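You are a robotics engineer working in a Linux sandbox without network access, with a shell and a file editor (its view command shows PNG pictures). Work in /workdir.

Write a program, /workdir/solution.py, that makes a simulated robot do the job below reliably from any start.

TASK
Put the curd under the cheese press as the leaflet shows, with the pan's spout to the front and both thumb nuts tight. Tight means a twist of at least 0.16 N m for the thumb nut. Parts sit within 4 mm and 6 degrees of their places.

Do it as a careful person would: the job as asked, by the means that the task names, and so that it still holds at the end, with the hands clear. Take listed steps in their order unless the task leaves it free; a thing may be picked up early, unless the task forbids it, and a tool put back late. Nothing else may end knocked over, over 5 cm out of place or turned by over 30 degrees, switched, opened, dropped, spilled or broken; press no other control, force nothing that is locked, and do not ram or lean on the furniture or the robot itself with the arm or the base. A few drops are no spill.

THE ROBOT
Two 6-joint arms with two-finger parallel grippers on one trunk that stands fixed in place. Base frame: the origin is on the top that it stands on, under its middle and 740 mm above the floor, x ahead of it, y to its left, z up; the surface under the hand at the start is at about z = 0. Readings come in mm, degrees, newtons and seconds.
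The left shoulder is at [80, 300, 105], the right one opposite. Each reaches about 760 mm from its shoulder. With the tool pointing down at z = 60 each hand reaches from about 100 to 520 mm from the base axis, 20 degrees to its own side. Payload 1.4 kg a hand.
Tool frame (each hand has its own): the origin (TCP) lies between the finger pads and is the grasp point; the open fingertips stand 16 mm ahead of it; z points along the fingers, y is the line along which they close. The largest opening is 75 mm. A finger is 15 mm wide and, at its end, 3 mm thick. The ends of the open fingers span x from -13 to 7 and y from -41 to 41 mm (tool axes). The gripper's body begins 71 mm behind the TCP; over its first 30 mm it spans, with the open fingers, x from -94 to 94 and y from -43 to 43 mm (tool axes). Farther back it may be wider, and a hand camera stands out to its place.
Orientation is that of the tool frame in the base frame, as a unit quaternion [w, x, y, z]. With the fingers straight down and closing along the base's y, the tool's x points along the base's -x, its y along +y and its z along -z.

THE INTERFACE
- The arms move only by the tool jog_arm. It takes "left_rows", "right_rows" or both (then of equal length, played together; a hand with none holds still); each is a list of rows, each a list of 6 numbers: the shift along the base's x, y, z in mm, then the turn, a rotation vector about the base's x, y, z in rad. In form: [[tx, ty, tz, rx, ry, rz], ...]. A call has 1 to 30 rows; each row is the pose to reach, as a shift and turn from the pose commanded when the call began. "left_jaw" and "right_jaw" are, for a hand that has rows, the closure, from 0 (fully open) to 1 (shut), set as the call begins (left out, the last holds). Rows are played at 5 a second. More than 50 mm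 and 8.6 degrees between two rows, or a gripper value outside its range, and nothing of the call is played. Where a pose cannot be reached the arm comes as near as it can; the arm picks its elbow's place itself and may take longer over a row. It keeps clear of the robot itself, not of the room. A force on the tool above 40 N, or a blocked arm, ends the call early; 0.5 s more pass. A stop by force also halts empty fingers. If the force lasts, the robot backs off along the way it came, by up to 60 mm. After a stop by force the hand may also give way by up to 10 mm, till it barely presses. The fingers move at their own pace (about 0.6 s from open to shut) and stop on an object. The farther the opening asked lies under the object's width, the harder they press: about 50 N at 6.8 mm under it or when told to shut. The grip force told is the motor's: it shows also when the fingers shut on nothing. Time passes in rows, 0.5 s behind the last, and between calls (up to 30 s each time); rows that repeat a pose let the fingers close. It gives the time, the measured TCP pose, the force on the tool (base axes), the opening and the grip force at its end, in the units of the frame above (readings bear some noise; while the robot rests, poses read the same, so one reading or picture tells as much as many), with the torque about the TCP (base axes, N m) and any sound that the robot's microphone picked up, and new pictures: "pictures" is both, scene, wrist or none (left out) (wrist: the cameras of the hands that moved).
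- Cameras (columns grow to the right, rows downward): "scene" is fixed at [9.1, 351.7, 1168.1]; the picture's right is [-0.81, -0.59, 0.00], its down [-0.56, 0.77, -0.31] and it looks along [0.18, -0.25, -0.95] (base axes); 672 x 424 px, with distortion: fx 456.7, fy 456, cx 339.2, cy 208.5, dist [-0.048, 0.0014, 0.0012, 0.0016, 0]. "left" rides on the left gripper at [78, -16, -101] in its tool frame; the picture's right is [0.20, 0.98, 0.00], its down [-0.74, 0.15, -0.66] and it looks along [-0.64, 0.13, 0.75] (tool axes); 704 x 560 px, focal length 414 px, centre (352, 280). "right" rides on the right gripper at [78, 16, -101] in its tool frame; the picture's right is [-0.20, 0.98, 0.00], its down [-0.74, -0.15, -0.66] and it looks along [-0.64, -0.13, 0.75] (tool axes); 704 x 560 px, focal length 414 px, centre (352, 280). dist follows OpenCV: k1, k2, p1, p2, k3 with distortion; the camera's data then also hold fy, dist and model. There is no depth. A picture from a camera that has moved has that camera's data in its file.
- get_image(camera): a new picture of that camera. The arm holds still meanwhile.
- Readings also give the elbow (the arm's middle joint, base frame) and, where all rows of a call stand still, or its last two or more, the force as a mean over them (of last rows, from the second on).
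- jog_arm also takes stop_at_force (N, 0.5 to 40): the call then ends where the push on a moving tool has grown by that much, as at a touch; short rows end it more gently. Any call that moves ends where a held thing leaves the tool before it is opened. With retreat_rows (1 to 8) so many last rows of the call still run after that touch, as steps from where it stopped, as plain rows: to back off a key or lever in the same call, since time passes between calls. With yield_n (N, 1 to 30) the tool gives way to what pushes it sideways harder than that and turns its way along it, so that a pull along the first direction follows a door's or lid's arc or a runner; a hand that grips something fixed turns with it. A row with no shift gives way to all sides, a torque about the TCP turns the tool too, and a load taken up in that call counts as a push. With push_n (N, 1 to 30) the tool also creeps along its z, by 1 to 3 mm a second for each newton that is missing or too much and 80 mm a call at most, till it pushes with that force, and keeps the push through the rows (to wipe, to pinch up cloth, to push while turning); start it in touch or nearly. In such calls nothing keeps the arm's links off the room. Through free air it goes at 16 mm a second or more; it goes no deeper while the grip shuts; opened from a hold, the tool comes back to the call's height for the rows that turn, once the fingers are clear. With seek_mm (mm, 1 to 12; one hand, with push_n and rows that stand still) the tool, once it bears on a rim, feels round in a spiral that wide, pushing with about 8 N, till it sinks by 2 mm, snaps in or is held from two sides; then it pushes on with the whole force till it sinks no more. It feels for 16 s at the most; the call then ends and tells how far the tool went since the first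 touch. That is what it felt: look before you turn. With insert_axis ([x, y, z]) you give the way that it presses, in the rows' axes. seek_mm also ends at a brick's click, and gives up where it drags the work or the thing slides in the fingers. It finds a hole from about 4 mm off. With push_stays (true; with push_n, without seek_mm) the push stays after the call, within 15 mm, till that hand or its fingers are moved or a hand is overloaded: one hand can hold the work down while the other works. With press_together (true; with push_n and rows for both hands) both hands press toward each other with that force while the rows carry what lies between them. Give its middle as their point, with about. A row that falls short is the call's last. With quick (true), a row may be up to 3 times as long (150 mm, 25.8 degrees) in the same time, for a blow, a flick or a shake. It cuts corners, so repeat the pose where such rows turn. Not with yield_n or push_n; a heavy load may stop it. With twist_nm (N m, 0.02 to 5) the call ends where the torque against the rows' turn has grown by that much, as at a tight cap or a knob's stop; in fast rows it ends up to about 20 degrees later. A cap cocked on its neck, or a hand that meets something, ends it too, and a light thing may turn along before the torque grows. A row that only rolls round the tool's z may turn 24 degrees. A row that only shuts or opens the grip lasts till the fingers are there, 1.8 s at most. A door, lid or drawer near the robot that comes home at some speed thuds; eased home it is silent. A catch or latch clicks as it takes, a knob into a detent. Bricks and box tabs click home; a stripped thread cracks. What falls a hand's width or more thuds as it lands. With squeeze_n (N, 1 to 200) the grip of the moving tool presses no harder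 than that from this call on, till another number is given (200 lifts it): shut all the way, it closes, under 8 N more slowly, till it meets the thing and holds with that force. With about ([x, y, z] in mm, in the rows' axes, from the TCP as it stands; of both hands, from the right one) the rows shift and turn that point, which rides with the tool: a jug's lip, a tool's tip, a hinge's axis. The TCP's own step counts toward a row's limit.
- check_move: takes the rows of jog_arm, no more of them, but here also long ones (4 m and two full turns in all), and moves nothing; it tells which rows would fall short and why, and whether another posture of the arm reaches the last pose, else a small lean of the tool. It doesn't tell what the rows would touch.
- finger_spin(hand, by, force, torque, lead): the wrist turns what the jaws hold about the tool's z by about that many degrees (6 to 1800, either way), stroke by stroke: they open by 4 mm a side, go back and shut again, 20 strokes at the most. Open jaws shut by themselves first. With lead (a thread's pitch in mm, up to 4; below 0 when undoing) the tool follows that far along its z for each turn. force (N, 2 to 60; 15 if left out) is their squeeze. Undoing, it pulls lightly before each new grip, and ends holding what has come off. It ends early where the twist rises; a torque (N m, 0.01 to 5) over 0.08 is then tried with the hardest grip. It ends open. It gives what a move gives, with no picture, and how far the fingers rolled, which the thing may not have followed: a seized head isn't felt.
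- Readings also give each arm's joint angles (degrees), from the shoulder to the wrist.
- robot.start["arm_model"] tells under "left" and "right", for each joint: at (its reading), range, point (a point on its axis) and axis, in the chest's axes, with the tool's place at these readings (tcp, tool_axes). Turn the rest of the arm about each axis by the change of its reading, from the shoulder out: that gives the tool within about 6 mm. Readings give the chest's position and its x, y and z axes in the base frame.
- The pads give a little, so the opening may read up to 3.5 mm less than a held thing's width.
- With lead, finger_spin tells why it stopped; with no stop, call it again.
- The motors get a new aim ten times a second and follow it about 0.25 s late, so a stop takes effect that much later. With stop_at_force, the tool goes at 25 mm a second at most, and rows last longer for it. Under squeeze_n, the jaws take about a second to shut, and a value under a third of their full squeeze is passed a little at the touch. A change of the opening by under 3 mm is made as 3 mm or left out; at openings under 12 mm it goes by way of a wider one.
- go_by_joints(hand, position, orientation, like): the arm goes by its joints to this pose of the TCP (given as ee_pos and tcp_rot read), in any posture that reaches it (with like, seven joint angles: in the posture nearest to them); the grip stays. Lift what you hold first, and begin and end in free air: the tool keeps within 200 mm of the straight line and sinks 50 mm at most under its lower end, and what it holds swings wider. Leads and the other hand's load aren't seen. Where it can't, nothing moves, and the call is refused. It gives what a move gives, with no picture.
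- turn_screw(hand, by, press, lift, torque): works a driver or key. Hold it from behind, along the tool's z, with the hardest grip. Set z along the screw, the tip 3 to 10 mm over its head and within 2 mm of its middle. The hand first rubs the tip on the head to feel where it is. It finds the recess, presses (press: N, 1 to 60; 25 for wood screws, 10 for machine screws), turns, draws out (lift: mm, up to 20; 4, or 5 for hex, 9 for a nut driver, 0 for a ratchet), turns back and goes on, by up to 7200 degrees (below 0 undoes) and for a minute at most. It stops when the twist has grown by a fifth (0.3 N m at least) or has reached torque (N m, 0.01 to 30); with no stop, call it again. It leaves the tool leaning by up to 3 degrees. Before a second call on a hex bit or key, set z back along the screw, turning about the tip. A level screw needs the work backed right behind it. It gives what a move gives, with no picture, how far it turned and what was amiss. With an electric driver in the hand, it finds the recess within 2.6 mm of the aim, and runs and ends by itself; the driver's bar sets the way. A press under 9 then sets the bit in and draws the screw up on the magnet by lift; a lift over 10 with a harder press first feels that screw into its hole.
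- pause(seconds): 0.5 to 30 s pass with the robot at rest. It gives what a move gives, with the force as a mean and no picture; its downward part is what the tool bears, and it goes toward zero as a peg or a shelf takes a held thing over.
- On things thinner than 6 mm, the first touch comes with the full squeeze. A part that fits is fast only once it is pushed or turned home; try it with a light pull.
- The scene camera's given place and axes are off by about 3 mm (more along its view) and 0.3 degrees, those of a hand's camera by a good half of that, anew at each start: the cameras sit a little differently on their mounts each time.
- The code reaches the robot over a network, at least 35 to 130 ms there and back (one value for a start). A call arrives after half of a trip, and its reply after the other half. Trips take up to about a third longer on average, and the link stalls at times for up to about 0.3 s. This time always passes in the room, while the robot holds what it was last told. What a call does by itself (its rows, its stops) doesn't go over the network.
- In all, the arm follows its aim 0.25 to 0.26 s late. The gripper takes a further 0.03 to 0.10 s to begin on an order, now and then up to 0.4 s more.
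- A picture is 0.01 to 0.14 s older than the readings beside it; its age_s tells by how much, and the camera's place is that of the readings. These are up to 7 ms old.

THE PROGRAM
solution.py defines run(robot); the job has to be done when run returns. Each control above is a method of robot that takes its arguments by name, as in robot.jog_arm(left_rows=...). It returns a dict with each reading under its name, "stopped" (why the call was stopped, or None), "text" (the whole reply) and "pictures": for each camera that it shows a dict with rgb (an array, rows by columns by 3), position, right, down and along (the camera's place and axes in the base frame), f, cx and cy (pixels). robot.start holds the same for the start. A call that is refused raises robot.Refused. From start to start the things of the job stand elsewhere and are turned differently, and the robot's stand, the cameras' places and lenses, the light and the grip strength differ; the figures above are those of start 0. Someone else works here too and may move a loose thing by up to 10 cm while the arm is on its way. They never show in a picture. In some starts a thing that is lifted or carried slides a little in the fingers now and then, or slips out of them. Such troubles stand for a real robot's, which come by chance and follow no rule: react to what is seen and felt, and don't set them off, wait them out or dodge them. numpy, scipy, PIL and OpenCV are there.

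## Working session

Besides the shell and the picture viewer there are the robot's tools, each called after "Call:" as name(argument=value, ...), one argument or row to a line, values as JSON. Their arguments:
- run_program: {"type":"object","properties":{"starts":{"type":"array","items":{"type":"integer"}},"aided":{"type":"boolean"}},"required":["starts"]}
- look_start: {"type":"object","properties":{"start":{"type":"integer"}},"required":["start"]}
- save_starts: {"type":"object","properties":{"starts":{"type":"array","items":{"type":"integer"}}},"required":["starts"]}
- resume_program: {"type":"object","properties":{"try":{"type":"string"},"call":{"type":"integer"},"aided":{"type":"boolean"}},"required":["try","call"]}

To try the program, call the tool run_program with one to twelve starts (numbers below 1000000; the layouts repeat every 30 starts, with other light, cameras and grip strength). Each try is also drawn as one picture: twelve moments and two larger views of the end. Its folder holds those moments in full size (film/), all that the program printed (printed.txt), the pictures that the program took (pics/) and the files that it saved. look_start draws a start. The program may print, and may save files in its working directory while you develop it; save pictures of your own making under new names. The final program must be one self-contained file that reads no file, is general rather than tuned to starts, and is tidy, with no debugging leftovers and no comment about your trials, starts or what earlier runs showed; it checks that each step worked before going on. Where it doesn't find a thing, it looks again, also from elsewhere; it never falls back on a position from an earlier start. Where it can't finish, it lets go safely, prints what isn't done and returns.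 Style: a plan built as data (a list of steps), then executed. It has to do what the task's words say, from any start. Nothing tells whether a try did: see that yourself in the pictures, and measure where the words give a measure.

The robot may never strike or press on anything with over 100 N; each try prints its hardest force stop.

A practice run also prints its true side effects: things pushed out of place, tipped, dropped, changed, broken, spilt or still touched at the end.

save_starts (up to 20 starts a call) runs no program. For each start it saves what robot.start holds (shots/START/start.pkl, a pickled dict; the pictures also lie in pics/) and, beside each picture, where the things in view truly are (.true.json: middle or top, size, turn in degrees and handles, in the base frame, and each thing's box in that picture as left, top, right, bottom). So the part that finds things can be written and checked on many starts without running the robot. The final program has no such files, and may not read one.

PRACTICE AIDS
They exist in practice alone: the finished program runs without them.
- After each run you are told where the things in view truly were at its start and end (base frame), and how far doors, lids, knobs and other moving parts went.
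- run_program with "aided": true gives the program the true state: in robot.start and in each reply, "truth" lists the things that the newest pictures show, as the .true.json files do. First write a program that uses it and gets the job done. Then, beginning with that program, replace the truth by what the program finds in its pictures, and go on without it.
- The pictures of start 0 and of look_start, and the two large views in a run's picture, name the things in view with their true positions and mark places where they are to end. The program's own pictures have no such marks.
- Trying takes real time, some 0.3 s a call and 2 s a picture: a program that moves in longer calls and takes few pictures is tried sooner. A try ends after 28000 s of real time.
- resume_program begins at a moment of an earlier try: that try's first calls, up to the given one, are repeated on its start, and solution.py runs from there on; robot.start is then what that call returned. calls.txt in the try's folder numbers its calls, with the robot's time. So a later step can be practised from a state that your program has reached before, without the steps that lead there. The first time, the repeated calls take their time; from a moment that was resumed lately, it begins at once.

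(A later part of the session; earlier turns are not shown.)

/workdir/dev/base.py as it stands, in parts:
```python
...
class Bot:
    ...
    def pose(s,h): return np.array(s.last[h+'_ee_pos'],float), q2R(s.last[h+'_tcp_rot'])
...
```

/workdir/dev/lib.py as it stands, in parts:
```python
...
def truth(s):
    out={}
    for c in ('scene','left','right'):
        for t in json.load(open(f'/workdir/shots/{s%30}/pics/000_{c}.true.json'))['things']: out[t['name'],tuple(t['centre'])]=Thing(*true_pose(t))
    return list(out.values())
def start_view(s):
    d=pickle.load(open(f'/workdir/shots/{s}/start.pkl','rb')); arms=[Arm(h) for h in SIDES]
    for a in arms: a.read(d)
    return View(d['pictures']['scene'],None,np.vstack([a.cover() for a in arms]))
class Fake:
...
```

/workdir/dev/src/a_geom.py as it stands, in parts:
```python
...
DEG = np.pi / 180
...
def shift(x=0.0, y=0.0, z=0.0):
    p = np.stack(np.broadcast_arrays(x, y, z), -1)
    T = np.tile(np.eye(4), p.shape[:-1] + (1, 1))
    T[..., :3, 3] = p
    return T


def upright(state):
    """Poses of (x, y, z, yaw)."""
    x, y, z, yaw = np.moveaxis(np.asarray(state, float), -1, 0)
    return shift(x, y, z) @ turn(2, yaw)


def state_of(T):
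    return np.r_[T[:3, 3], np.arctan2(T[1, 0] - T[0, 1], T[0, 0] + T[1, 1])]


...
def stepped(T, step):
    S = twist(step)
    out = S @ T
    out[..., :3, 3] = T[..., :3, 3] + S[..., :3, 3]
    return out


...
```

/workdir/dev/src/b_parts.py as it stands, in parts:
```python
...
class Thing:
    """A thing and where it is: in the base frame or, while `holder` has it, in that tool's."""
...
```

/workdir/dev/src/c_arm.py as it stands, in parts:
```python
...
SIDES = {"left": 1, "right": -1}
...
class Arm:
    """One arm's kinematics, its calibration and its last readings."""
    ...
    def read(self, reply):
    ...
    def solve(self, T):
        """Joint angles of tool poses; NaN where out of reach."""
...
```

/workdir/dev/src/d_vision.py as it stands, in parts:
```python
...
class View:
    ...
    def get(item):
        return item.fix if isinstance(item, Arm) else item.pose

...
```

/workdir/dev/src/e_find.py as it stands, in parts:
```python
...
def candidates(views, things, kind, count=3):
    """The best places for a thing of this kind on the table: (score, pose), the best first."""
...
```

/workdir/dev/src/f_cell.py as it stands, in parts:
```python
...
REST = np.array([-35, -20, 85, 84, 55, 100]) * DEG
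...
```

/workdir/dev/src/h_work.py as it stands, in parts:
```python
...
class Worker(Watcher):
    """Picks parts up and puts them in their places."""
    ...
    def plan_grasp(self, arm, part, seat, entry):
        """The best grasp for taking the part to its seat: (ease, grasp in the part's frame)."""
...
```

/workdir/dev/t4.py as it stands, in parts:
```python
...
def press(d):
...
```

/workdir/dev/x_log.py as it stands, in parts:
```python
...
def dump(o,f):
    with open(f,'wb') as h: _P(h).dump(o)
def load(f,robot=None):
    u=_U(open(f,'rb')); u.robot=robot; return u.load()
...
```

View /workdir/dev/v.png

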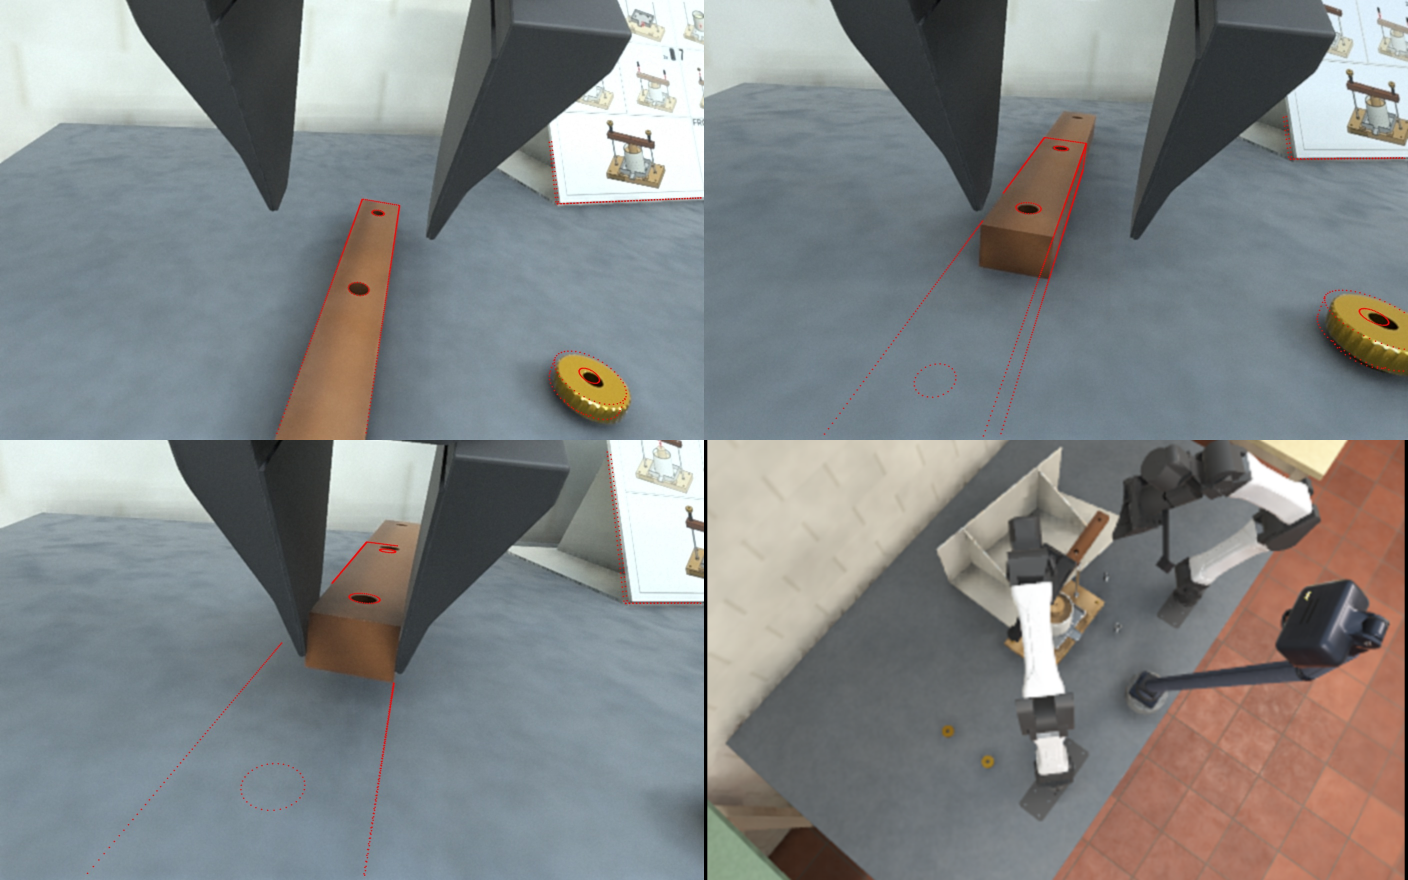

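```bash
cd /workdir/dev; cat > t35.py <<'E'
from lib import *
def track(path):
    log=pickle.load(open(path+'/log.pkl','rb')); arms=[Arm(h) for h in SIDES]; out=[]
    for a in arms: a.read(log[0][2]); a.aim=a.reading
    for n,(name,k,o) in enumerate(log[1:],1):
        if name!='jog_arm': continue
        for a in arms:
            q0=a.q; c0=a.solve(a.aim); a.read(o)
            rows=k.get(a.hand+'_rows')
            if rows:
                P=np.array([stepped(a.aim,np.array(r)) for r in rows]); a.aim=P[-1]
                out.append((n,a.hand,len(rows),np.vstack([c0,a.solve(P)]),q0,a.q,a.force))
    return out
if __name__=='__main__':
    T=track('/workdir/runs/018_start0')
    for n,h,m,C,q0,q,f in T:
        if 38<n<122: print(n,h[0],'%2d'%m,'dc',(C[-1]-C[0])/DEG,'dq',(q-q0)/DEG,'res',(C[-1]-q)/DEG)
E
python t35.py; grep -n "def \|aim" /dev/null; python - <<'E'
import pickle
log=pickle.load(open('/workdir/runs/018_start0/log.pkl','rb'))
print(log[61][2]['text']); print(log[61][2].keys())
E
```

```text
40 l  8 dc [  1.54   2.33  11.89 -14.3    0.28   1.56] dq [  1.65   1.98  12.31 -14.8    0.2    1.11] res [ 0.15  0.28 -0.05  0.1   0.28  0.16]
42 l  6 dc [ 0.84  2.68  4.5  -7.39  0.    0.71] dq [ 0.89  2.72  4.31 -7.14  0.08  0.8 ] res [ 0.09  0.24  0.14 -0.15  0.21  0.07]
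43 l  2 dc [ 0.14  0.04  0.55 -0.62  0.15 -0.02] dq [ 0.01 -0.05  0.61 -0.62 -0.15  0.02] res [ 0.23  0.32  0.08 -0.15  0.51  0.03]
44 l  4 dc [0. 0. 0. 0. 0. 0.] dq [ 0.12  0.03 -0.03  0.09  0.31  0.1 ] res [ 0.11  0.29  0.11 -0.24  0.2  -0.07]
45 l  8 dc [-0.09 -2.64 -6.16  8.19 -0.67  0.28] dq [-0.03 -1.52 -5.22  6.79 -0.11  0.07] res [ 0.06 -0.83 -0.82  1.17 -0.37  0.14]
47 l  8 dc [ 11.73  14.52 -27.39  13.     0.17   5.15] dq [ 11.6   13.58 -26.87  12.97   0.29   5.02] res [ 0.18  0.11 -1.34  1.19 -0.49  0.27]
48 l 11 dc [ 21.13  13.35 -35.38  13.73   0.24   6.83] dq [ 21.24  13.98 -36.43  14.85   0.24   7.15] res [ 0.07 -0.52 -0.29  0.07 -0.49 -0.05]
49 l 10 dc [ 10.94 -10.84  32.48 -14.67  -0.1    0.27] dq [ 10.85 -10.58  32.88 -15.27   0.14   0.23] res [ 0.16 -0.77 -0.69  0.67 -0.73 -0.01]
50 r  9 dc [42.69 -1.5   6.57 -1.63 28.99  5.12] dq [42.43 -1.41  6.37 -1.57 28.19  5.16] res [ 0.38  0.02  0.04 -0.18  0.48  0.39]
51 r 10 dc [ 41.47   3.11   7.61 -10.97  23.92  -2.54] dq [ 41.6    3.09   7.61 -10.98  23.88  -2.23] res [ 0.25  0.05  0.04 -0.17  0.52  0.08]
52 r 12 dc [ 24.96  21.49   5.32 -11.18  23.93  -0.65] dq [ 24.86  21.14   5.63 -11.55  24.12  -0.75] res [ 0.36  0.39 -0.27  0.2   0.32  0.18]
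53 l  5 dc [ 0.02  0.09  3.27 -3.36  0.    0.02] dq [ 0.06 -0.1   3.43 -3.45  0.01  0.07] res [ 0.1  -0.57 -0.85  0.75 -0.74 -0.08]
56 l  2 dc [ 0.01 -1.37  2.33 -1.87 -0.43  0.36] dq [ 0.04 -0.77  1.67 -1.14 -0.33 -0.09] res [ 0.06 -1.18 -0.19  0.03 -0.84  0.37]
59 l  2 dc [-0.22 -0.06  1.03 -1.08 -0.5  -0.32] dq [-0.1  -0.18  1.27 -1.34 -0.34  0.02] res [-0.05 -1.06 -0.43  0.29 -1.    0.03]
60 l  2 dc [ 0.05 -0.39  0.51 -0.47 -0.09 -0.16] dq [ 0.01 -0.78  1.05 -0.85 -0.32 -0.01] res [-0.01 -0.67 -0.96  0.67 -0.76 -0.12]
61 l  7 dc [ 0.02  0.25  1.88 -2.14  0.    0.02] dq [-0.06  0.01  0.92 -1.38  0.03  0.05] res [ 0.06 -0.42  0.   -0.08 -0.79 -0.16]
62 l 28 dc [0. 0. 0. 0. 0. 0.] dq [ 0.   -0.22  0.57 -0.92 -0.47 -0.41] res [ 0.06 -0.2  -0.57  0.84 -0.32  0.25]
63 l  5 dc [-0.02 -0.25 -1.88  2.14 -0.   -0.02] dq [ 0.06  0.11 -1.45  2.15  0.09 -0.01] res [-0.02 -0.56 -1.    0.82 -0.41  0.25]
64 l  2 dc [ 0.04  0.24 -0.25  0.23  0.38  0.11] dq [ 0.04 -0.03 -0.04  0.06  0.48  0.34] res [-0.02 -0.3  -1.22  1.   -0.51  0.01]
65 l  7 dc [ 0.02  0.25  1.88 -2.14  0.    0.02] dq [-0.04  0.17  0.87 -1.27 -0.11 -0.01] res [ 0.03 -0.21 -0.21  0.13 -0.4   0.04]
66 l 28 dc [0. 0. 0. 0. 0. 0.] dq [ 0.04  0.03  0.27 -0.41 -0.24 -0.26] res [-0.01 -0.24 -0.47  0.54 -0.16  0.31]
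67 l  5 dc [-0.02 -0.25 -1.88  2.14 -0.   -0.02] dq [-0.07 -0.06 -1.63  2.04  0.1   0.06] res [ 0.05 -0.43 -0.72  0.63 -0.26  0.23]
68 l  2 dc [ 0.06  0.16  0.12 -0.06  0.22  0.02] dq [ 0.03 -0.03  0.17 -0.13  0.11 -0.06] res [ 0.07 -0.24 -0.76  0.7  -0.15  0.3 ]
69 l  2 dc [0.03 0.18 0.01 0.03 0.15 0.06] dq [ 0.04  0.1  -0.06  0.3   0.35  0.24] res [ 0.07 -0.17 -0.7   0.43 -0.35  0.13]
70 l  2 dc [ 0.01  0.11  0.05 -0.18 -0.1  -0.11] dq [ 0.04  0.17 -0.07  0.   -0.    0.03] res [ 0.04 -0.23 -0.58  0.24 -0.45 -0.01]
71 l  7 dc [ 0.02  0.25  1.88 -2.14  0.    0.02] dq [-0.03 -0.12  0.88 -1.34  0.02  0.  ] res [ 0.09  0.14  0.42 -0.56 -0.48  0.  ]
72 l 28 dc [0. 0. 0. 0. 0. 0.] dq [ 0.14 -0.59  0.88 -1.16  0.71 -0.34] res [-0.05  0.73 -0.46  0.61 -1.19  0.35]
73 l  5 dc [ 0.11  0.03  0.39 -0.35  1.96 -0.39] dq [ 0.12  0.3  -0.29  0.25  0.56 -0.1 ] res [-0.05  0.46  0.22  0.01  0.2   0.06]
74 l  4 dc [0. 0. 0. 0. 0. 0.] dq [ 0.03 -0.01  0.2  -0.19  0.12  0.02] res [-0.08  0.47  0.02  0.2   0.09  0.04]
75 l  7 dc [-0.56 -1.76 -7.54  9.26  0.32 -0.72] dq [-0.47 -1.03 -6.97  8.87  0.26 -0.45] res [-0.17 -0.27 -0.55  0.59  0.15 -0.23]
78 r 12 dc [-26.74 -15.97   0.53  15.86 -29.42  -7.7 ] dq [-26.03 -15.72   0.54  15.75 -28.7   -7.18] res [-0.46 -0.03 -0.17  0.18 -0.38 -0.36]
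79 r 10 dc [-45.25  -3.67 -10.     4.68 -15.03 -18.72] dq [-45.43  -3.81  -9.4    4.51 -14.94 -18.76] res [-0.28  0.12 -0.77  0.35 -0.47 -0.32]
80 r 12 dc [-36.52  -3.91 -10.01   3.11 -31.47  25.35] dq [-36.78  -3.76 -10.56   3.35 -31.61  24.74] res [-0.02 -0.03 -0.22  0.11 -0.33  0.3 ]
81 l 27 dc [-39.16 -24.48   6.33   6.89 -13.89  68.56] dq [-38.99 -24.57   6.12   6.99 -13.39  67.95] res [-0.31 -0.23 -0.16  0.37 -0.35  0.41]
82 l 27 dc [-41.96 -26.54   7.9    6.62 -15.28  72.99] dq [-42.3  -26.62   7.8    6.82 -15.6   72.99] res [ 0.04 -0.15 -0.07  0.16 -0.03  0.42]
83 r 27 dc [  61.46   38.14  -13.83  -10.76   28.96 -120.31] dq [  61.25   37.84  -13.52  -10.9    28.39 -119.68] res [ 0.33  0.19 -0.25  0.08  0.25 -0.21]
85 r  8 dc [  1.2    2.95  10.21 -13.31   0.34   1.16] dq [  1.55   2.72   9.76 -13.04   0.42   0.89] res [-0.01  0.42  0.2  -0.19  0.18  0.07]
87 r  6 dc [ 0.54  2.9   3.44 -6.41  0.17  0.52] dq [ 0.45  3.21  3.31 -6.45  0.13  0.43] res [ 0.08  0.11  0.34 -0.16  0.22  0.16]
88 r  2 dc [-0.08 -0.26  0.91 -0.68  0.   -0.19] dq [ 0.06 -0.03  1.02 -0.65  0.1   0.03] res [-0.06 -0.12  0.22 -0.19  0.12 -0.05]
89 r  2 dc [-0.12 -0.24  0.18 -0.23 -0.06 -0.21] dq [-0.29  0.   -0.01  0.03 -0.06 -0.13] res [ 0.11 -0.36  0.41 -0.45  0.12 -0.13]
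90 r  4 dc [0. 0. 0. 0. 0. 0.] dq [ 0.16 -0.23  0.67 -0.88  0.29 -0.02] res [-0.05 -0.13 -0.25  0.43 -0.17 -0.11]
91 r  9 dc [-0.02 -1.55 -8.25  6.62  1.38 -0.33] dq [-0.11 -0.25 -7.51  8.14  0.3  -0.02] res [ 0.05 -1.44 -1.   -1.08  0.92 -0.42]
93 r  7 dc [ 4.9  -5.7  -2.74  9.32 -1.13 -1.69] dq [ 4.91 -5.84 -2.49  8.77 -0.71 -1.65] res [ 0.03 -1.29 -1.26 -0.53  0.5  -0.46]
94 r 12 dc [ 19.7   -7.76   7.9    2.3   -5.98 -17.55] dq [ 19.45  -7.69   7.44   2.75  -6.11 -17.43] res [ 0.29 -1.36 -0.8  -0.98  0.62 -0.58]
95 r  7 dc [ 0.09 -0.74  7.7  -7.01  0.03  0.09] dq [ 0.2  -0.72  7.47 -6.43 -0.02  0.01] res [ 0.17 -1.38 -0.57 -1.55  0.67 -0.5 ]
96 l  9 dc [ 35.19  -8.5   27.63 -19.63  12.65  -5.25] dq [ 35.2   -8.33  27.34 -19.12  12.48  -4.58] res [ 0.08 -0.35  0.31 -0.43  0.15 -0.2 ]
97 l  9 dc [ 28.15 -13.5   26.53 -29.65  11.54  -1.32] dq [ 27.85 -13.86  26.64 -29.79  11.38  -1.56] res [ 0.38  0.    0.2  -0.28  0.32  0.04]
98 l  9 dc [ 24.7    6.97  21.69 -31.83  17.29   9.33] dq [ 25.27   6.75  21.62 -31.69  17.67   9.48] res [-0.19  0.22  0.28 -0.42 -0.06 -0.11]
99 r  5 dc [-0.36  0.17  3.21 -3.31 -0.1  -0.36] dq [-0.18 -0.01  3.09 -3.14 -0.03 -0.25] res [-0.02 -1.16 -0.52 -1.69  0.6  -0.62]
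100 r  2 dc [-0.18 -0.33  1.   -1.   -0.26 -0.46] dq [-0.09 -0.41  1.35 -1.2   0.05 -0.65] res [-0.11 -1.08 -0.87 -1.5   0.28 -0.43]
103 r  2 dc [-0.15 -0.25  0.41 -0.33  0.01 -0.02] dq [-0.   -0.06  0.3  -0.34  0.13 -0.01] res [-0.25 -1.27 -0.77 -1.48  0.16 -0.45]
106 r  2 dc [ 0.08 -0.02  0.92 -1.01  0.18  0.13] dq [-0.03  0.01  0.78 -0.68 -0.15 -0.11] res [-0.14 -1.3  -0.62 -1.8   0.5  -0.22]
107 r  2 dc [-0.14 -0.18  0.22 -0.36 -0.16  0.15] dq [-0.25 -0.28  0.38 -0.47 -0.31  0.16] res [-0.04 -1.2  -0.78 -1.7   0.65 -0.23]
108 r  7 dc [ 0.03  0.11  2.15 -2.26  0.01  0.03] dq [ 0.1  -0.76  1.93 -2.03  0.01  0.18] res [-0.1  -0.33 -0.56 -1.93  0.65 -0.38]
109 r 28 dc [0. 0. 0. 0. 0. 0.] dq [-0.03  0.03  0.   -0.14  0.03  0.06] res [-0.07 -0.36 -0.56 -1.79  0.63 -0.45]
110 r  5 dc [-0.03 -0.11 -2.15  2.26 -0.01 -0.03] dq [-0.04  0.24 -1.44  1.57  0.07 -0.01] res [-0.06 -0.71 -1.28 -1.1   0.55 -0.47]
111 r  7 dc [ 0.03  0.11  2.15 -2.26  0.01  0.03] dq [ 0.04  0.01  1.   -1.14  0.01 -0.03] res [-0.08 -0.61 -0.13 -2.22  0.55 -0.41]
112 r 28 dc [0. 0. 0. 0. 0. 0.] dq [ 0.07 -0.24  0.59 -0.82  0.06  0.03] res [-0.15 -0.37 -0.71 -1.4   0.48 -0.44]
113 r  5 dc [-0.03 -0.11 -2.15  2.26 -0.01 -0.03] dq [-0.06  0.19 -1.78  2.06 -0.06 -0.01] res [-0.12 -0.67 -1.09 -1.2   0.53 -0.45]
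114 r  2 dc [-0.03  0.39 -0.27  0.32 -0.03 -0.12] dq [ 0.01  0.65 -0.67  0.62  0.03 -0.14] res [-0.16 -0.93 -0.69 -1.5   0.47 -0.44]
115 r  7 dc [ 0.03  0.11  2.15 -2.26  0.01  0.03] dq [ 0.06 -0.62  1.04 -1.02 -0.04  0.04] res [-0.18 -0.2   0.42 -2.74  0.52 -0.45]
116 r 28 dc [0. 0. 0. 0. 0. 0.] dq [ 0.09  0.    1.26 -1.74  0.2   0.19] res [-0.27 -0.21 -0.84 -1.    0.32 -0.64]
117 r  5 dc [ 0.16  0.82  1.2   0.73 -0.58  0.75] dq [ 0.02  0.22 -0.09  0.21 -0.16 -0.07] res [-0.13  0.39  0.46 -0.48 -0.11  0.18]
118 r  4 dc [0. 0. 0. 0. 0. 0.] dq [ 0.09 -0.12  0.13 -0.15  0.02  0.02] res [-0.23  0.51  0.32 -0.34 -0.13  0.16]
119 r  7 dc [-1.66 -2.58 -7.02  9.52 -0.48 -1.89] dq [-1.57 -1.48 -6.76  9.27 -0.12 -1.32] res [-0.32 -0.59  0.06 -0.08 -0.5  -0.41]
time: 146.9
left_ee_pos: [351.5, 3.9, 54.0]
left_tcp_rot: [0.061, 0.689, 0.719, -0.073]
left_ft_force: [-0.2, -0.8, 0.7]
left_wrist_torque: [-0.09, -0.1, 0.0]
left_opening: 2.6
left_grip_force: 49.5
left_joint angles: [46.2, 33.6, 0.0, 76.0, 63.0, 82.0, -40.9]
left_elbow: [174.9, 179.9, 324.9]
right_ee_pos: [229.9, 6.4, 130.3]
right_tcp_rot: [0.352, 0.259, 0.896, 0.083]
right_ft_force: [0.3, -0.6, 0.5]
right_wrist_torque: [-0.01, -0.01, -0.01]
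right_opening: 0.0
right_grip_force: 33.9
right_joint angles: [73.6, 3.0, 0.0, 104.7, 60.1, 131.0, 101.2]
right_elbow: [69.0, -267.9, 369.0]
left joints allow a turn about the tool's z of: [70.0, -160.0]
chest position: [-0.0, -0.2, 105.2]
chest axes: [[1.0, 0.0, 0.0], [0.0, 1.0, 0.0], [0.0, 0.0, 1.0]]
dict_keys(['stopped', 'text', 'time', 'left_ee_pos', 'left_tcp_rot', 'left_ft_force', 'left_wrist_torque', 'left_opening', 'left_grip_force', 'left_joint angles', 'left_elbow', 'right_ee_pos', 'right_tcp_rot', 'right_ft_force', 'right_wrist_torque', 'right_opening', 'right_grip_force', 'right_joint angles', 'right_elbow', "left joints allow a turn about the tool's z of", 'chest position', 'chest axes'])
```

```bash
cd /workdir/dev; ls ../shots | tr '\n' ' '; cat > t36.py <<'E'
from lib import *
P={}
for s in range(30):
    v=start_view(s); sc,pose=candidates([v],[],'press')[0]; st=state_of(pose)
    P[s]=upright([245 if st[0]<270 else 295, round((st[1]+20)/50)*50-20,0,0])
    T=truth(s)
    print(s,round(float(sc),2),st/[1,1,1,DEG],' '.join('%s(%d,%d)'%(t.kind[:3],*t.pose[:2,3]) for t in sorted(T,key=lambda t:t.kind)))
pickle.dump(P,open('press30.pkl','wb'))
E
python t36.py
```

```text
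0 1 10 11 12 13 14 15 16 17 18 19 2 20 21 22 23 24 25 26 27 28 29 3 4 5 6 7 8 9 0 0.88 [290. -14.   0.   0.] bar(406,459) fol(467,-289) lea(642,8) mou(451,-131) nut(213,364) nut(338,365) pan(368,247) spr(155,-105) spr(262,-212)
1 0.66 [296. -26.   0.   0.] bar(525,180) fol(375,-236) lea(655,-145) mou(460,-66) nut(188,388) nut(405,332) pan(292,222) spr(476,-423) spr(144,-239)
2 0.72 [290. -24.   0.   0.] bar(373,300) fol(459,-58) lea(632,-179) mou(249,-252) nut(192,365) nut(255,411) pan(283,190) spr(341,-240) spr(368,-308)
3 0.85 [290.  86.   0.   0.] bar(440,175) fol(507,-274) lea(636,117) mou(239,-318) nut(155,480) nut(301,443) pan(265,326) spr(401,-5) spr(132,-31)
4 0.88 [248.  80.   0.   0.] bar(452,353) fol(497,-308) lea(596,22) mou(218,-179) nut(132,489) nut(256,503) pan(251,323) spr(392,-85) spr(356,54)
5 0.86 [ 298. -118.    0.    0.] bar(291,376) fol(458,-354) lea(538,-59) mou(314,-378) nut(381,250) nut(325,237) pan(245,96) spr(259,-269) spr(203,-372)
6 0.89 [288. -14.   0.   0.] bar(489,145) fol(213,-244) lea(649,-7) mou(434,-288) nut(139,234) nut(291,384) pan(350,237) spr(173,-57) spr(317,-327)
7 0.42 [ 290. -120.    0.    0.] bar(412,181) fol(418,-331) lea(600,-165) mou(259,-367) nut(162,228) nut(256,221) pan(179,92) spr(456,-413) spr(208,-451)
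8 0.86 [240.  22.   0.   0.] bar(446,357) fol(429,-389) lea(513,-28) mou(265,-201) nut(337,461) nut(374,317) pan(246,294) spr(66,-172) spr(319,-365)
9 0.89 [294. -70.   0.   0.] bar(452,87) fol(449,-278) lea(636,-108) mou(324,-594) nut(266,334) nut(271,267) pan(225,157) spr(368,-264)
10 0.84 [ 298. -124.    0.    0.] bar(406,-17) fol(202,-493) lea(617,-126) mou(399,-307) nut(362,185) nut(370,247) pan(168,149) spr(397,-424) spr(142,-241)
11 0.9 [296. -22.   0.   0.] bar(508,300) fol(275,-341) lea(640,-135) mou(437,-228) nut(148,226) nut(302,411) pan(289,223) spr(192,-510) spr(389,-350)
12 0.9 [292. -20.   0.   0.] bar(472,342) fol(430,-386) lea(660,-39) mou(464,5) nut(218,372) nut(383,403) pan(214,226) spr(445,-261) spr(153,-383)
13 0.82 [240. -66.   0.   0.] bar(417,237) fol(347,-489) lea(607,-117) mou(269,-352) nut(226,305) nut(297,316) pan(273,150) spr(119,-49) spr(95,-411)
14 0.88 [298. -18.   0.   0.] bar(430,224) fol(186,-209) lea(665,-40) mou(224,-362) nut(234,385) nut(369,270) pan(247,215) spr(410,-204) spr(391,-369)
15 0.6 [ 290. -120.    0.    0.] bar(441,-254) fol(413,-556) lea(618,-230) mou(162,-175) nut(254,250) nut(442,287) pan(196,116) spr(389,-369) spr(212,-317)
16 0.89 [300. -20.   0.   0.] bar(430,248) fol(430,-201) lea(616,-43) mou(208,-487) nut(244,336) nut(350,378) pan(239,215) spr(166,-154) spr(213,-379)
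17 0.89 [288.  88.   0.   0.] bar(463,212) fol(94,-119) lea(644,41) mou(494,-276) nut(212,510) nut(405,438) pan(274,315) spr(401,38) spr(295,-129)
18 0.85 [296.  28.   0.   0.] bar(584,343) fol(399,-378) lea(623,-13) mou(305,-219) nut(463,437) pan(325,271) spr(136,-185) spr(253,-340)
19 0.27 [ 266. -200.    0.  -40.] bar(484,89) fol(407,-335) lea(609,-264) mou(116,-476) nut(269,250) nut(375,284) pan(290,118) spr(419,-145) spr(254,-510)
20 0.88 [292. -22.   0.   0.] bar(425,264) fol(464,-389) lea(661,29) mou(177,-226) nut(330,317) nut(278,416) pan(216,232) spr(300,-250) spr(371,-215)
21 0.85 [294.  76.   0.   0.] bar(247,577) fol(163,-100) lea(597,73) mou(373,-258) nut(157,459) nut(393,455) pan(303,332) spr(263,-291) spr(373,-94)
22 0.87 [296. -20.   0.   0.] bar(477,-5) fol(282,-316) lea(654,-84) mou(117,-48) nut(364,322) pan(321,209) spr(403,-284) spr(43,-148)
23 0.88 [290. -20.   0.   0.] bar(459,258) fol(223,-412) lea(654,-40) mou(117,-17) nut(304,415) nut(254,365) pan(279,222) spr(461,-219) spr(316,-462)
24 0.9 [288.  78.   0.   0.] bar(501,354) fol(449,-44) lea(655,41) mou(461,84) nut(165,464) nut(395,454) pan(254,306) spr(418,-354) spr(466,-229)
25 0.89 [294.  32.   0.   0.] bar(427,212) fol(132,-120) lea(641,-56) mou(444,-56) nut(252,470) nut(417,407) pan(226,296) spr(192,88) spr(202,-285)
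26 0.9 [288.  86.   0.   0.] bar(441,362) fol(374,-283) lea(627,-19) mou(358,-125) nut(175,460) pan(246,320) spr(446,91) spr(213,-306)
27 0.86 [294. -30.   0.   0.] bar(480,255) fol(226,-252) lea(634,-80) mou(453,-103) nut(237,349) nut(414,386) pan(257,237) spr(288,-414)
28 0.57 [290. -20.   0.   0.] bar(480,0) fol(287,-284) lea(645,-145) mou(353,-457) nut(403,290) nut(421,234) pan(267,245) spr(417,-283) spr(220,-449)
29 0.86 [294. -24.   0.   0.] bar(433,214) fol(260,-441) lea(656,-56) mou(177,-254) nut(280,375) nut(389,368) pan(252,196) spr(328,-234) spr(447,-117)
```

```bash
cd /workdir/dev; cat > t37.py <<'E'
from lib import *
P=pickle.load(open('press30.pkl','rb')); P[19]=upright([295,-120,0,0]); pickle.dump(P,open('press30.pkl','wb'))
def world(s):
    f=Fake([(0,0,pickle.load(open(f'/workdir/shots/{s}/start.pkl','rb')))]); w=Worker(f)
    for a in w.arms: a.q=REST; a.opening=0
    w.press=Thing('press',P[s]); w.things=[w.press]+truth(s); return w
STEPS=(('pan',0,22,6),('mould',0,26,6),('follower',0,81,27),('bar',0,129,68.6),('spring',95,190,7.6),('spring',-95,190,7.6),('nut',95,195,2.6),('nut',-95,195,2.6))
if __name__=='__main__':
  for s in range(30):
    w=world(s); out=[]
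    for kind,y,z,entry in STEPS:
        S=w.press.pose@shift(0,y,z); parts=[t for t in w.things if t.kind==kind and not t.mounted]
        if not parts: out.append(kind[:3]+' --'); continue
        R=[(w.plan_grasp(a,p,S,entry),a,p) for p in parts for a in w.arms]
        (e,g),a,p=max(R,key=lambda r:r[0][0])
        out.append('%s %s %5.2f %2d'%(kind[:3],a.hand[0],e,round(np.arccos(-g[2,2])/DEG))+('!!' if e<=0 else '  '))
        p.pose=w.press.pose@shift(0,y,{'spring':149,'nut':179}.get(kind,z)); p.mounted=True
    print(s,P[s][:2,3],' | '.join(out),flush=True)
E
time python t37.py
```

```text
0 [295. -20.] pan l  0.79  5   | mou l  1.00 35   | fol r  0.95 20   | bar l  0.48 30   | spr r  1.00 35   | spr l  1.00 40   | nut l  0.41 30   | nut l  0.39 35  
1 [295. -20.] pan r  0.72 25   | mou l  1.00 30   | fol r  0.95 20   | bar l  0.48 30   | spr r  1.00 35   | spr l  0.26 40   | nut l  0.41 30   | nut l  0.39 35  
2 [295. -20.] pan l  0.80 10   | mou l  1.00 35   | fol r  0.95 20   | bar l  0.48 30   | spr r  1.00 35   | spr r  1.00 35   | nut l  0.43 25   | nut l  0.39 35  
3 [295.  80.] pan l  0.75  5   | mou r  0.83 30   | fol r  0.94 25   | bar l  0.34 35   | spr l  1.00 35   | spr r  0.88 30   | nut l  0.41 30   | nut l  0.41 30  
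4 [245.  80.] pan l  0.30  0   | mou l  1.00 25   | fol r  0.93 20   | bar l  0.17 25   | spr l  1.00 40   | spr l  1.00 30   | nut l  0.39 35   | nut l  0.41 30  
5 [ 295. -120.] pan r  0.77 15   | mou r  1.00 20   | fol r  0.96 15   | bar l -1.80 35!! | spr r  0.67 30   | spr r  0.53 40   | nut l  0.41 30   | nut r  0.38 40  
6 [295. -20.] pan l  0.80 10   | mou r  1.00 20   | fol l  0.94 30   | bar r -0.15 40!! | spr r  1.00 35   | spr r  1.00 35   | nut l  0.41 30   | nut r  0.28 40  
7 [ 295. -120.] pan l  0.74 15   | mou r  1.00 25   | fol r  0.96 15   | bar l  0.33 35   | spr r  1.00 30   | spr r  1.00 35   | nut r  0.41 30   | nut r  0.39 35  
8 [245.  30.] pan l  0.71  5   | mou l  1.00 30   | fol r  0.95 20   | bar l  0.48 30   | spr l  1.00 35   | spr r  1.00 35   | nut l  0.39 35   | nut l  0.41 30  
9 [295. -70.] pan l  0.79 10   | mou r  1.00 20   | fol r  0.96 15   | bar l  0.33 35   | spr r  1.00 35   | spr -- | nut l  0.41 30   | nut r  0.39 35  
10 [ 295. -120.] pan l  0.64  5   | mou r  1.00 15   | fol r  0.96 15   | bar r  0.15 35   | spr r  1.00 30   | spr r -0.07 25!! | nut r  0.41 30   | nut r  0.38 40  
11 [295. -20.] pan l  0.07  0   | mou r  1.00 20   | fol r  0.95 20   | bar l  0.48 30   | spr r  1.00 35   | spr r  1.00 35   | nut l  0.41 30   | nut r  0.39 35  
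12 [295. -20.] pan l  0.64  5   | mou l  1.00 30   | fol r  0.95 20   | bar l  0.48 30   | spr r  1.00 35   | spr r -0.01 25!! | nut l  0.41 30   | nut l  0.39 35  
13 [245. -70.] pan l  0.80 10   | mou r  1.00 25   | fol r  0.96 15   | bar l  0.48 30   | spr r  0.99 30   | spr r -0.13 30!! | nut l  0.41 30   | nut l  0.38 40  
14 [295. -20.] pan l  0.79  5   | mou r  0.73 30   | fol l  0.94 25   | bar l  0.48 30   | spr r  1.00 35   | spr r  1.00 35   | nut l  0.41 30   | nut l  0.39 35  
15 [ 295. -120.] pan r  0.78 10   | mou l  1.00 25   | fol r  0.96 15   | bar r -0.08 30!! | spr r  1.00 30   | spr r  0.39 30   | nut r  0.41 30   | nut l -4.94  0!!
16 [295. -20.] pan l  0.07  0   | mou r  1.00 20   | fol r  0.95 20   | bar l  0.48 30   | spr l  0.98 30   | spr r  0.88 30   | nut l  0.41 30   | nut l  0.39 35  
17 [295.  80.] pan l  0.84  5   | mou r  1.00 20   | fol l  0.96 15   | bar l  0.34 35   | spr l  1.00 35   | spr l  0.85 30   | nut l  0.41 30   | nut l  0.41 30  
18 [295.  30.] pan l  0.82  5   | mou l  1.00 35   | fol r  0.95 20   | bar l  0.46 30   | spr l  1.00 35   | spr r  0.99 30   | nut l  0.41 30   | nut --
19 [ 295. -120.] pan l  0.74 15   | mou r  0.83 25   | fol r  0.96 15   | bar l  0.33 35   | spr l  1.00 35   | spr r  1.00 35   | nut r  0.41 30   | nut l -4.94  0!!
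20 [295. -20.] pan l  0.79  5   | mou l  1.00 30   | fol r  0.95 20   | bar l  0.48 30   | spr l  1.00 35   | spr r  1.00 35   | nut l  0.41 30   | nut l  0.39 35  
21 [295.  80.] pan l  0.64  0   | mou r  1.00 20   | fol l  0.96 15   | bar l  0.27 30   | spr l  1.00 40   | spr l  1.00 35   | nut l  0.41 30   | nut l  0.41 30  
22 [295. -20.] pan l  0.58  5   | mou r  1.00 20   | fol r  0.95 20   | bar r  0.48 30   | spr r  1.00 35   | spr l  1.00 40   | nut l  0.41 30   | nut --
23 [295. -20.] pan l  0.07  0   | mou l  1.00 15   | fol r  0.95 20   | bar l  0.48 30   | spr r  1.00 35   | spr r  1.00 35   | nut l  0.41 30   | nut l  0.39 35  
24 [295.  80.] pan l  0.84  5   | mou l  1.00 20   | fol l  0.94 25   | bar l  0.34 35   | spr l -4.94  0!! | spr r  0.98 30   | nut l  0.41 30   | nut l  0.41 30  
25 [295.  30.] pan l  0.71  5   | mou l  1.00 25   | fol r  0.95 20   | bar l  0.46 30   | spr l  1.00 35   | spr l  1.00 35   | nut l  0.41 30   | nut l  0.39 35  
26 [295.  80.] pan l  0.84  5   | mou l  1.00 25   | fol r  0.94 25   | bar l  0.34 35   | spr l  1.00 35   | spr l  1.00 40   | nut l  0.41 30   | nut --
27 [295. -20.] pan l  0.79  5   | mou l  1.00 30   | fol l  0.94 30   | bar l  0.48 30   | spr r  1.00 35   | spr -- | nut l  0.41 30   | nut l  0.39 35  
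28 [295. -20.] pan l  0.79  5   | mou r  1.00 15   | fol r  0.95 20   | bar r  0.48 30   | spr r  1.00 35   | spr r  1.00 35   | nut l  0.41 30   | nut l  0.39 35  
29 [295. -20.] pan l  0.79  5   | mou l  1.00 35   | fol r  0.95 20   | bar l  0.00 30   | spr r  1.00 35   | spr r  1.00 35   | nut l  0.41 30   | nut l  0.39 35  
real	0m24.653s
user	0m25.879s
sys	0m0.516s
```

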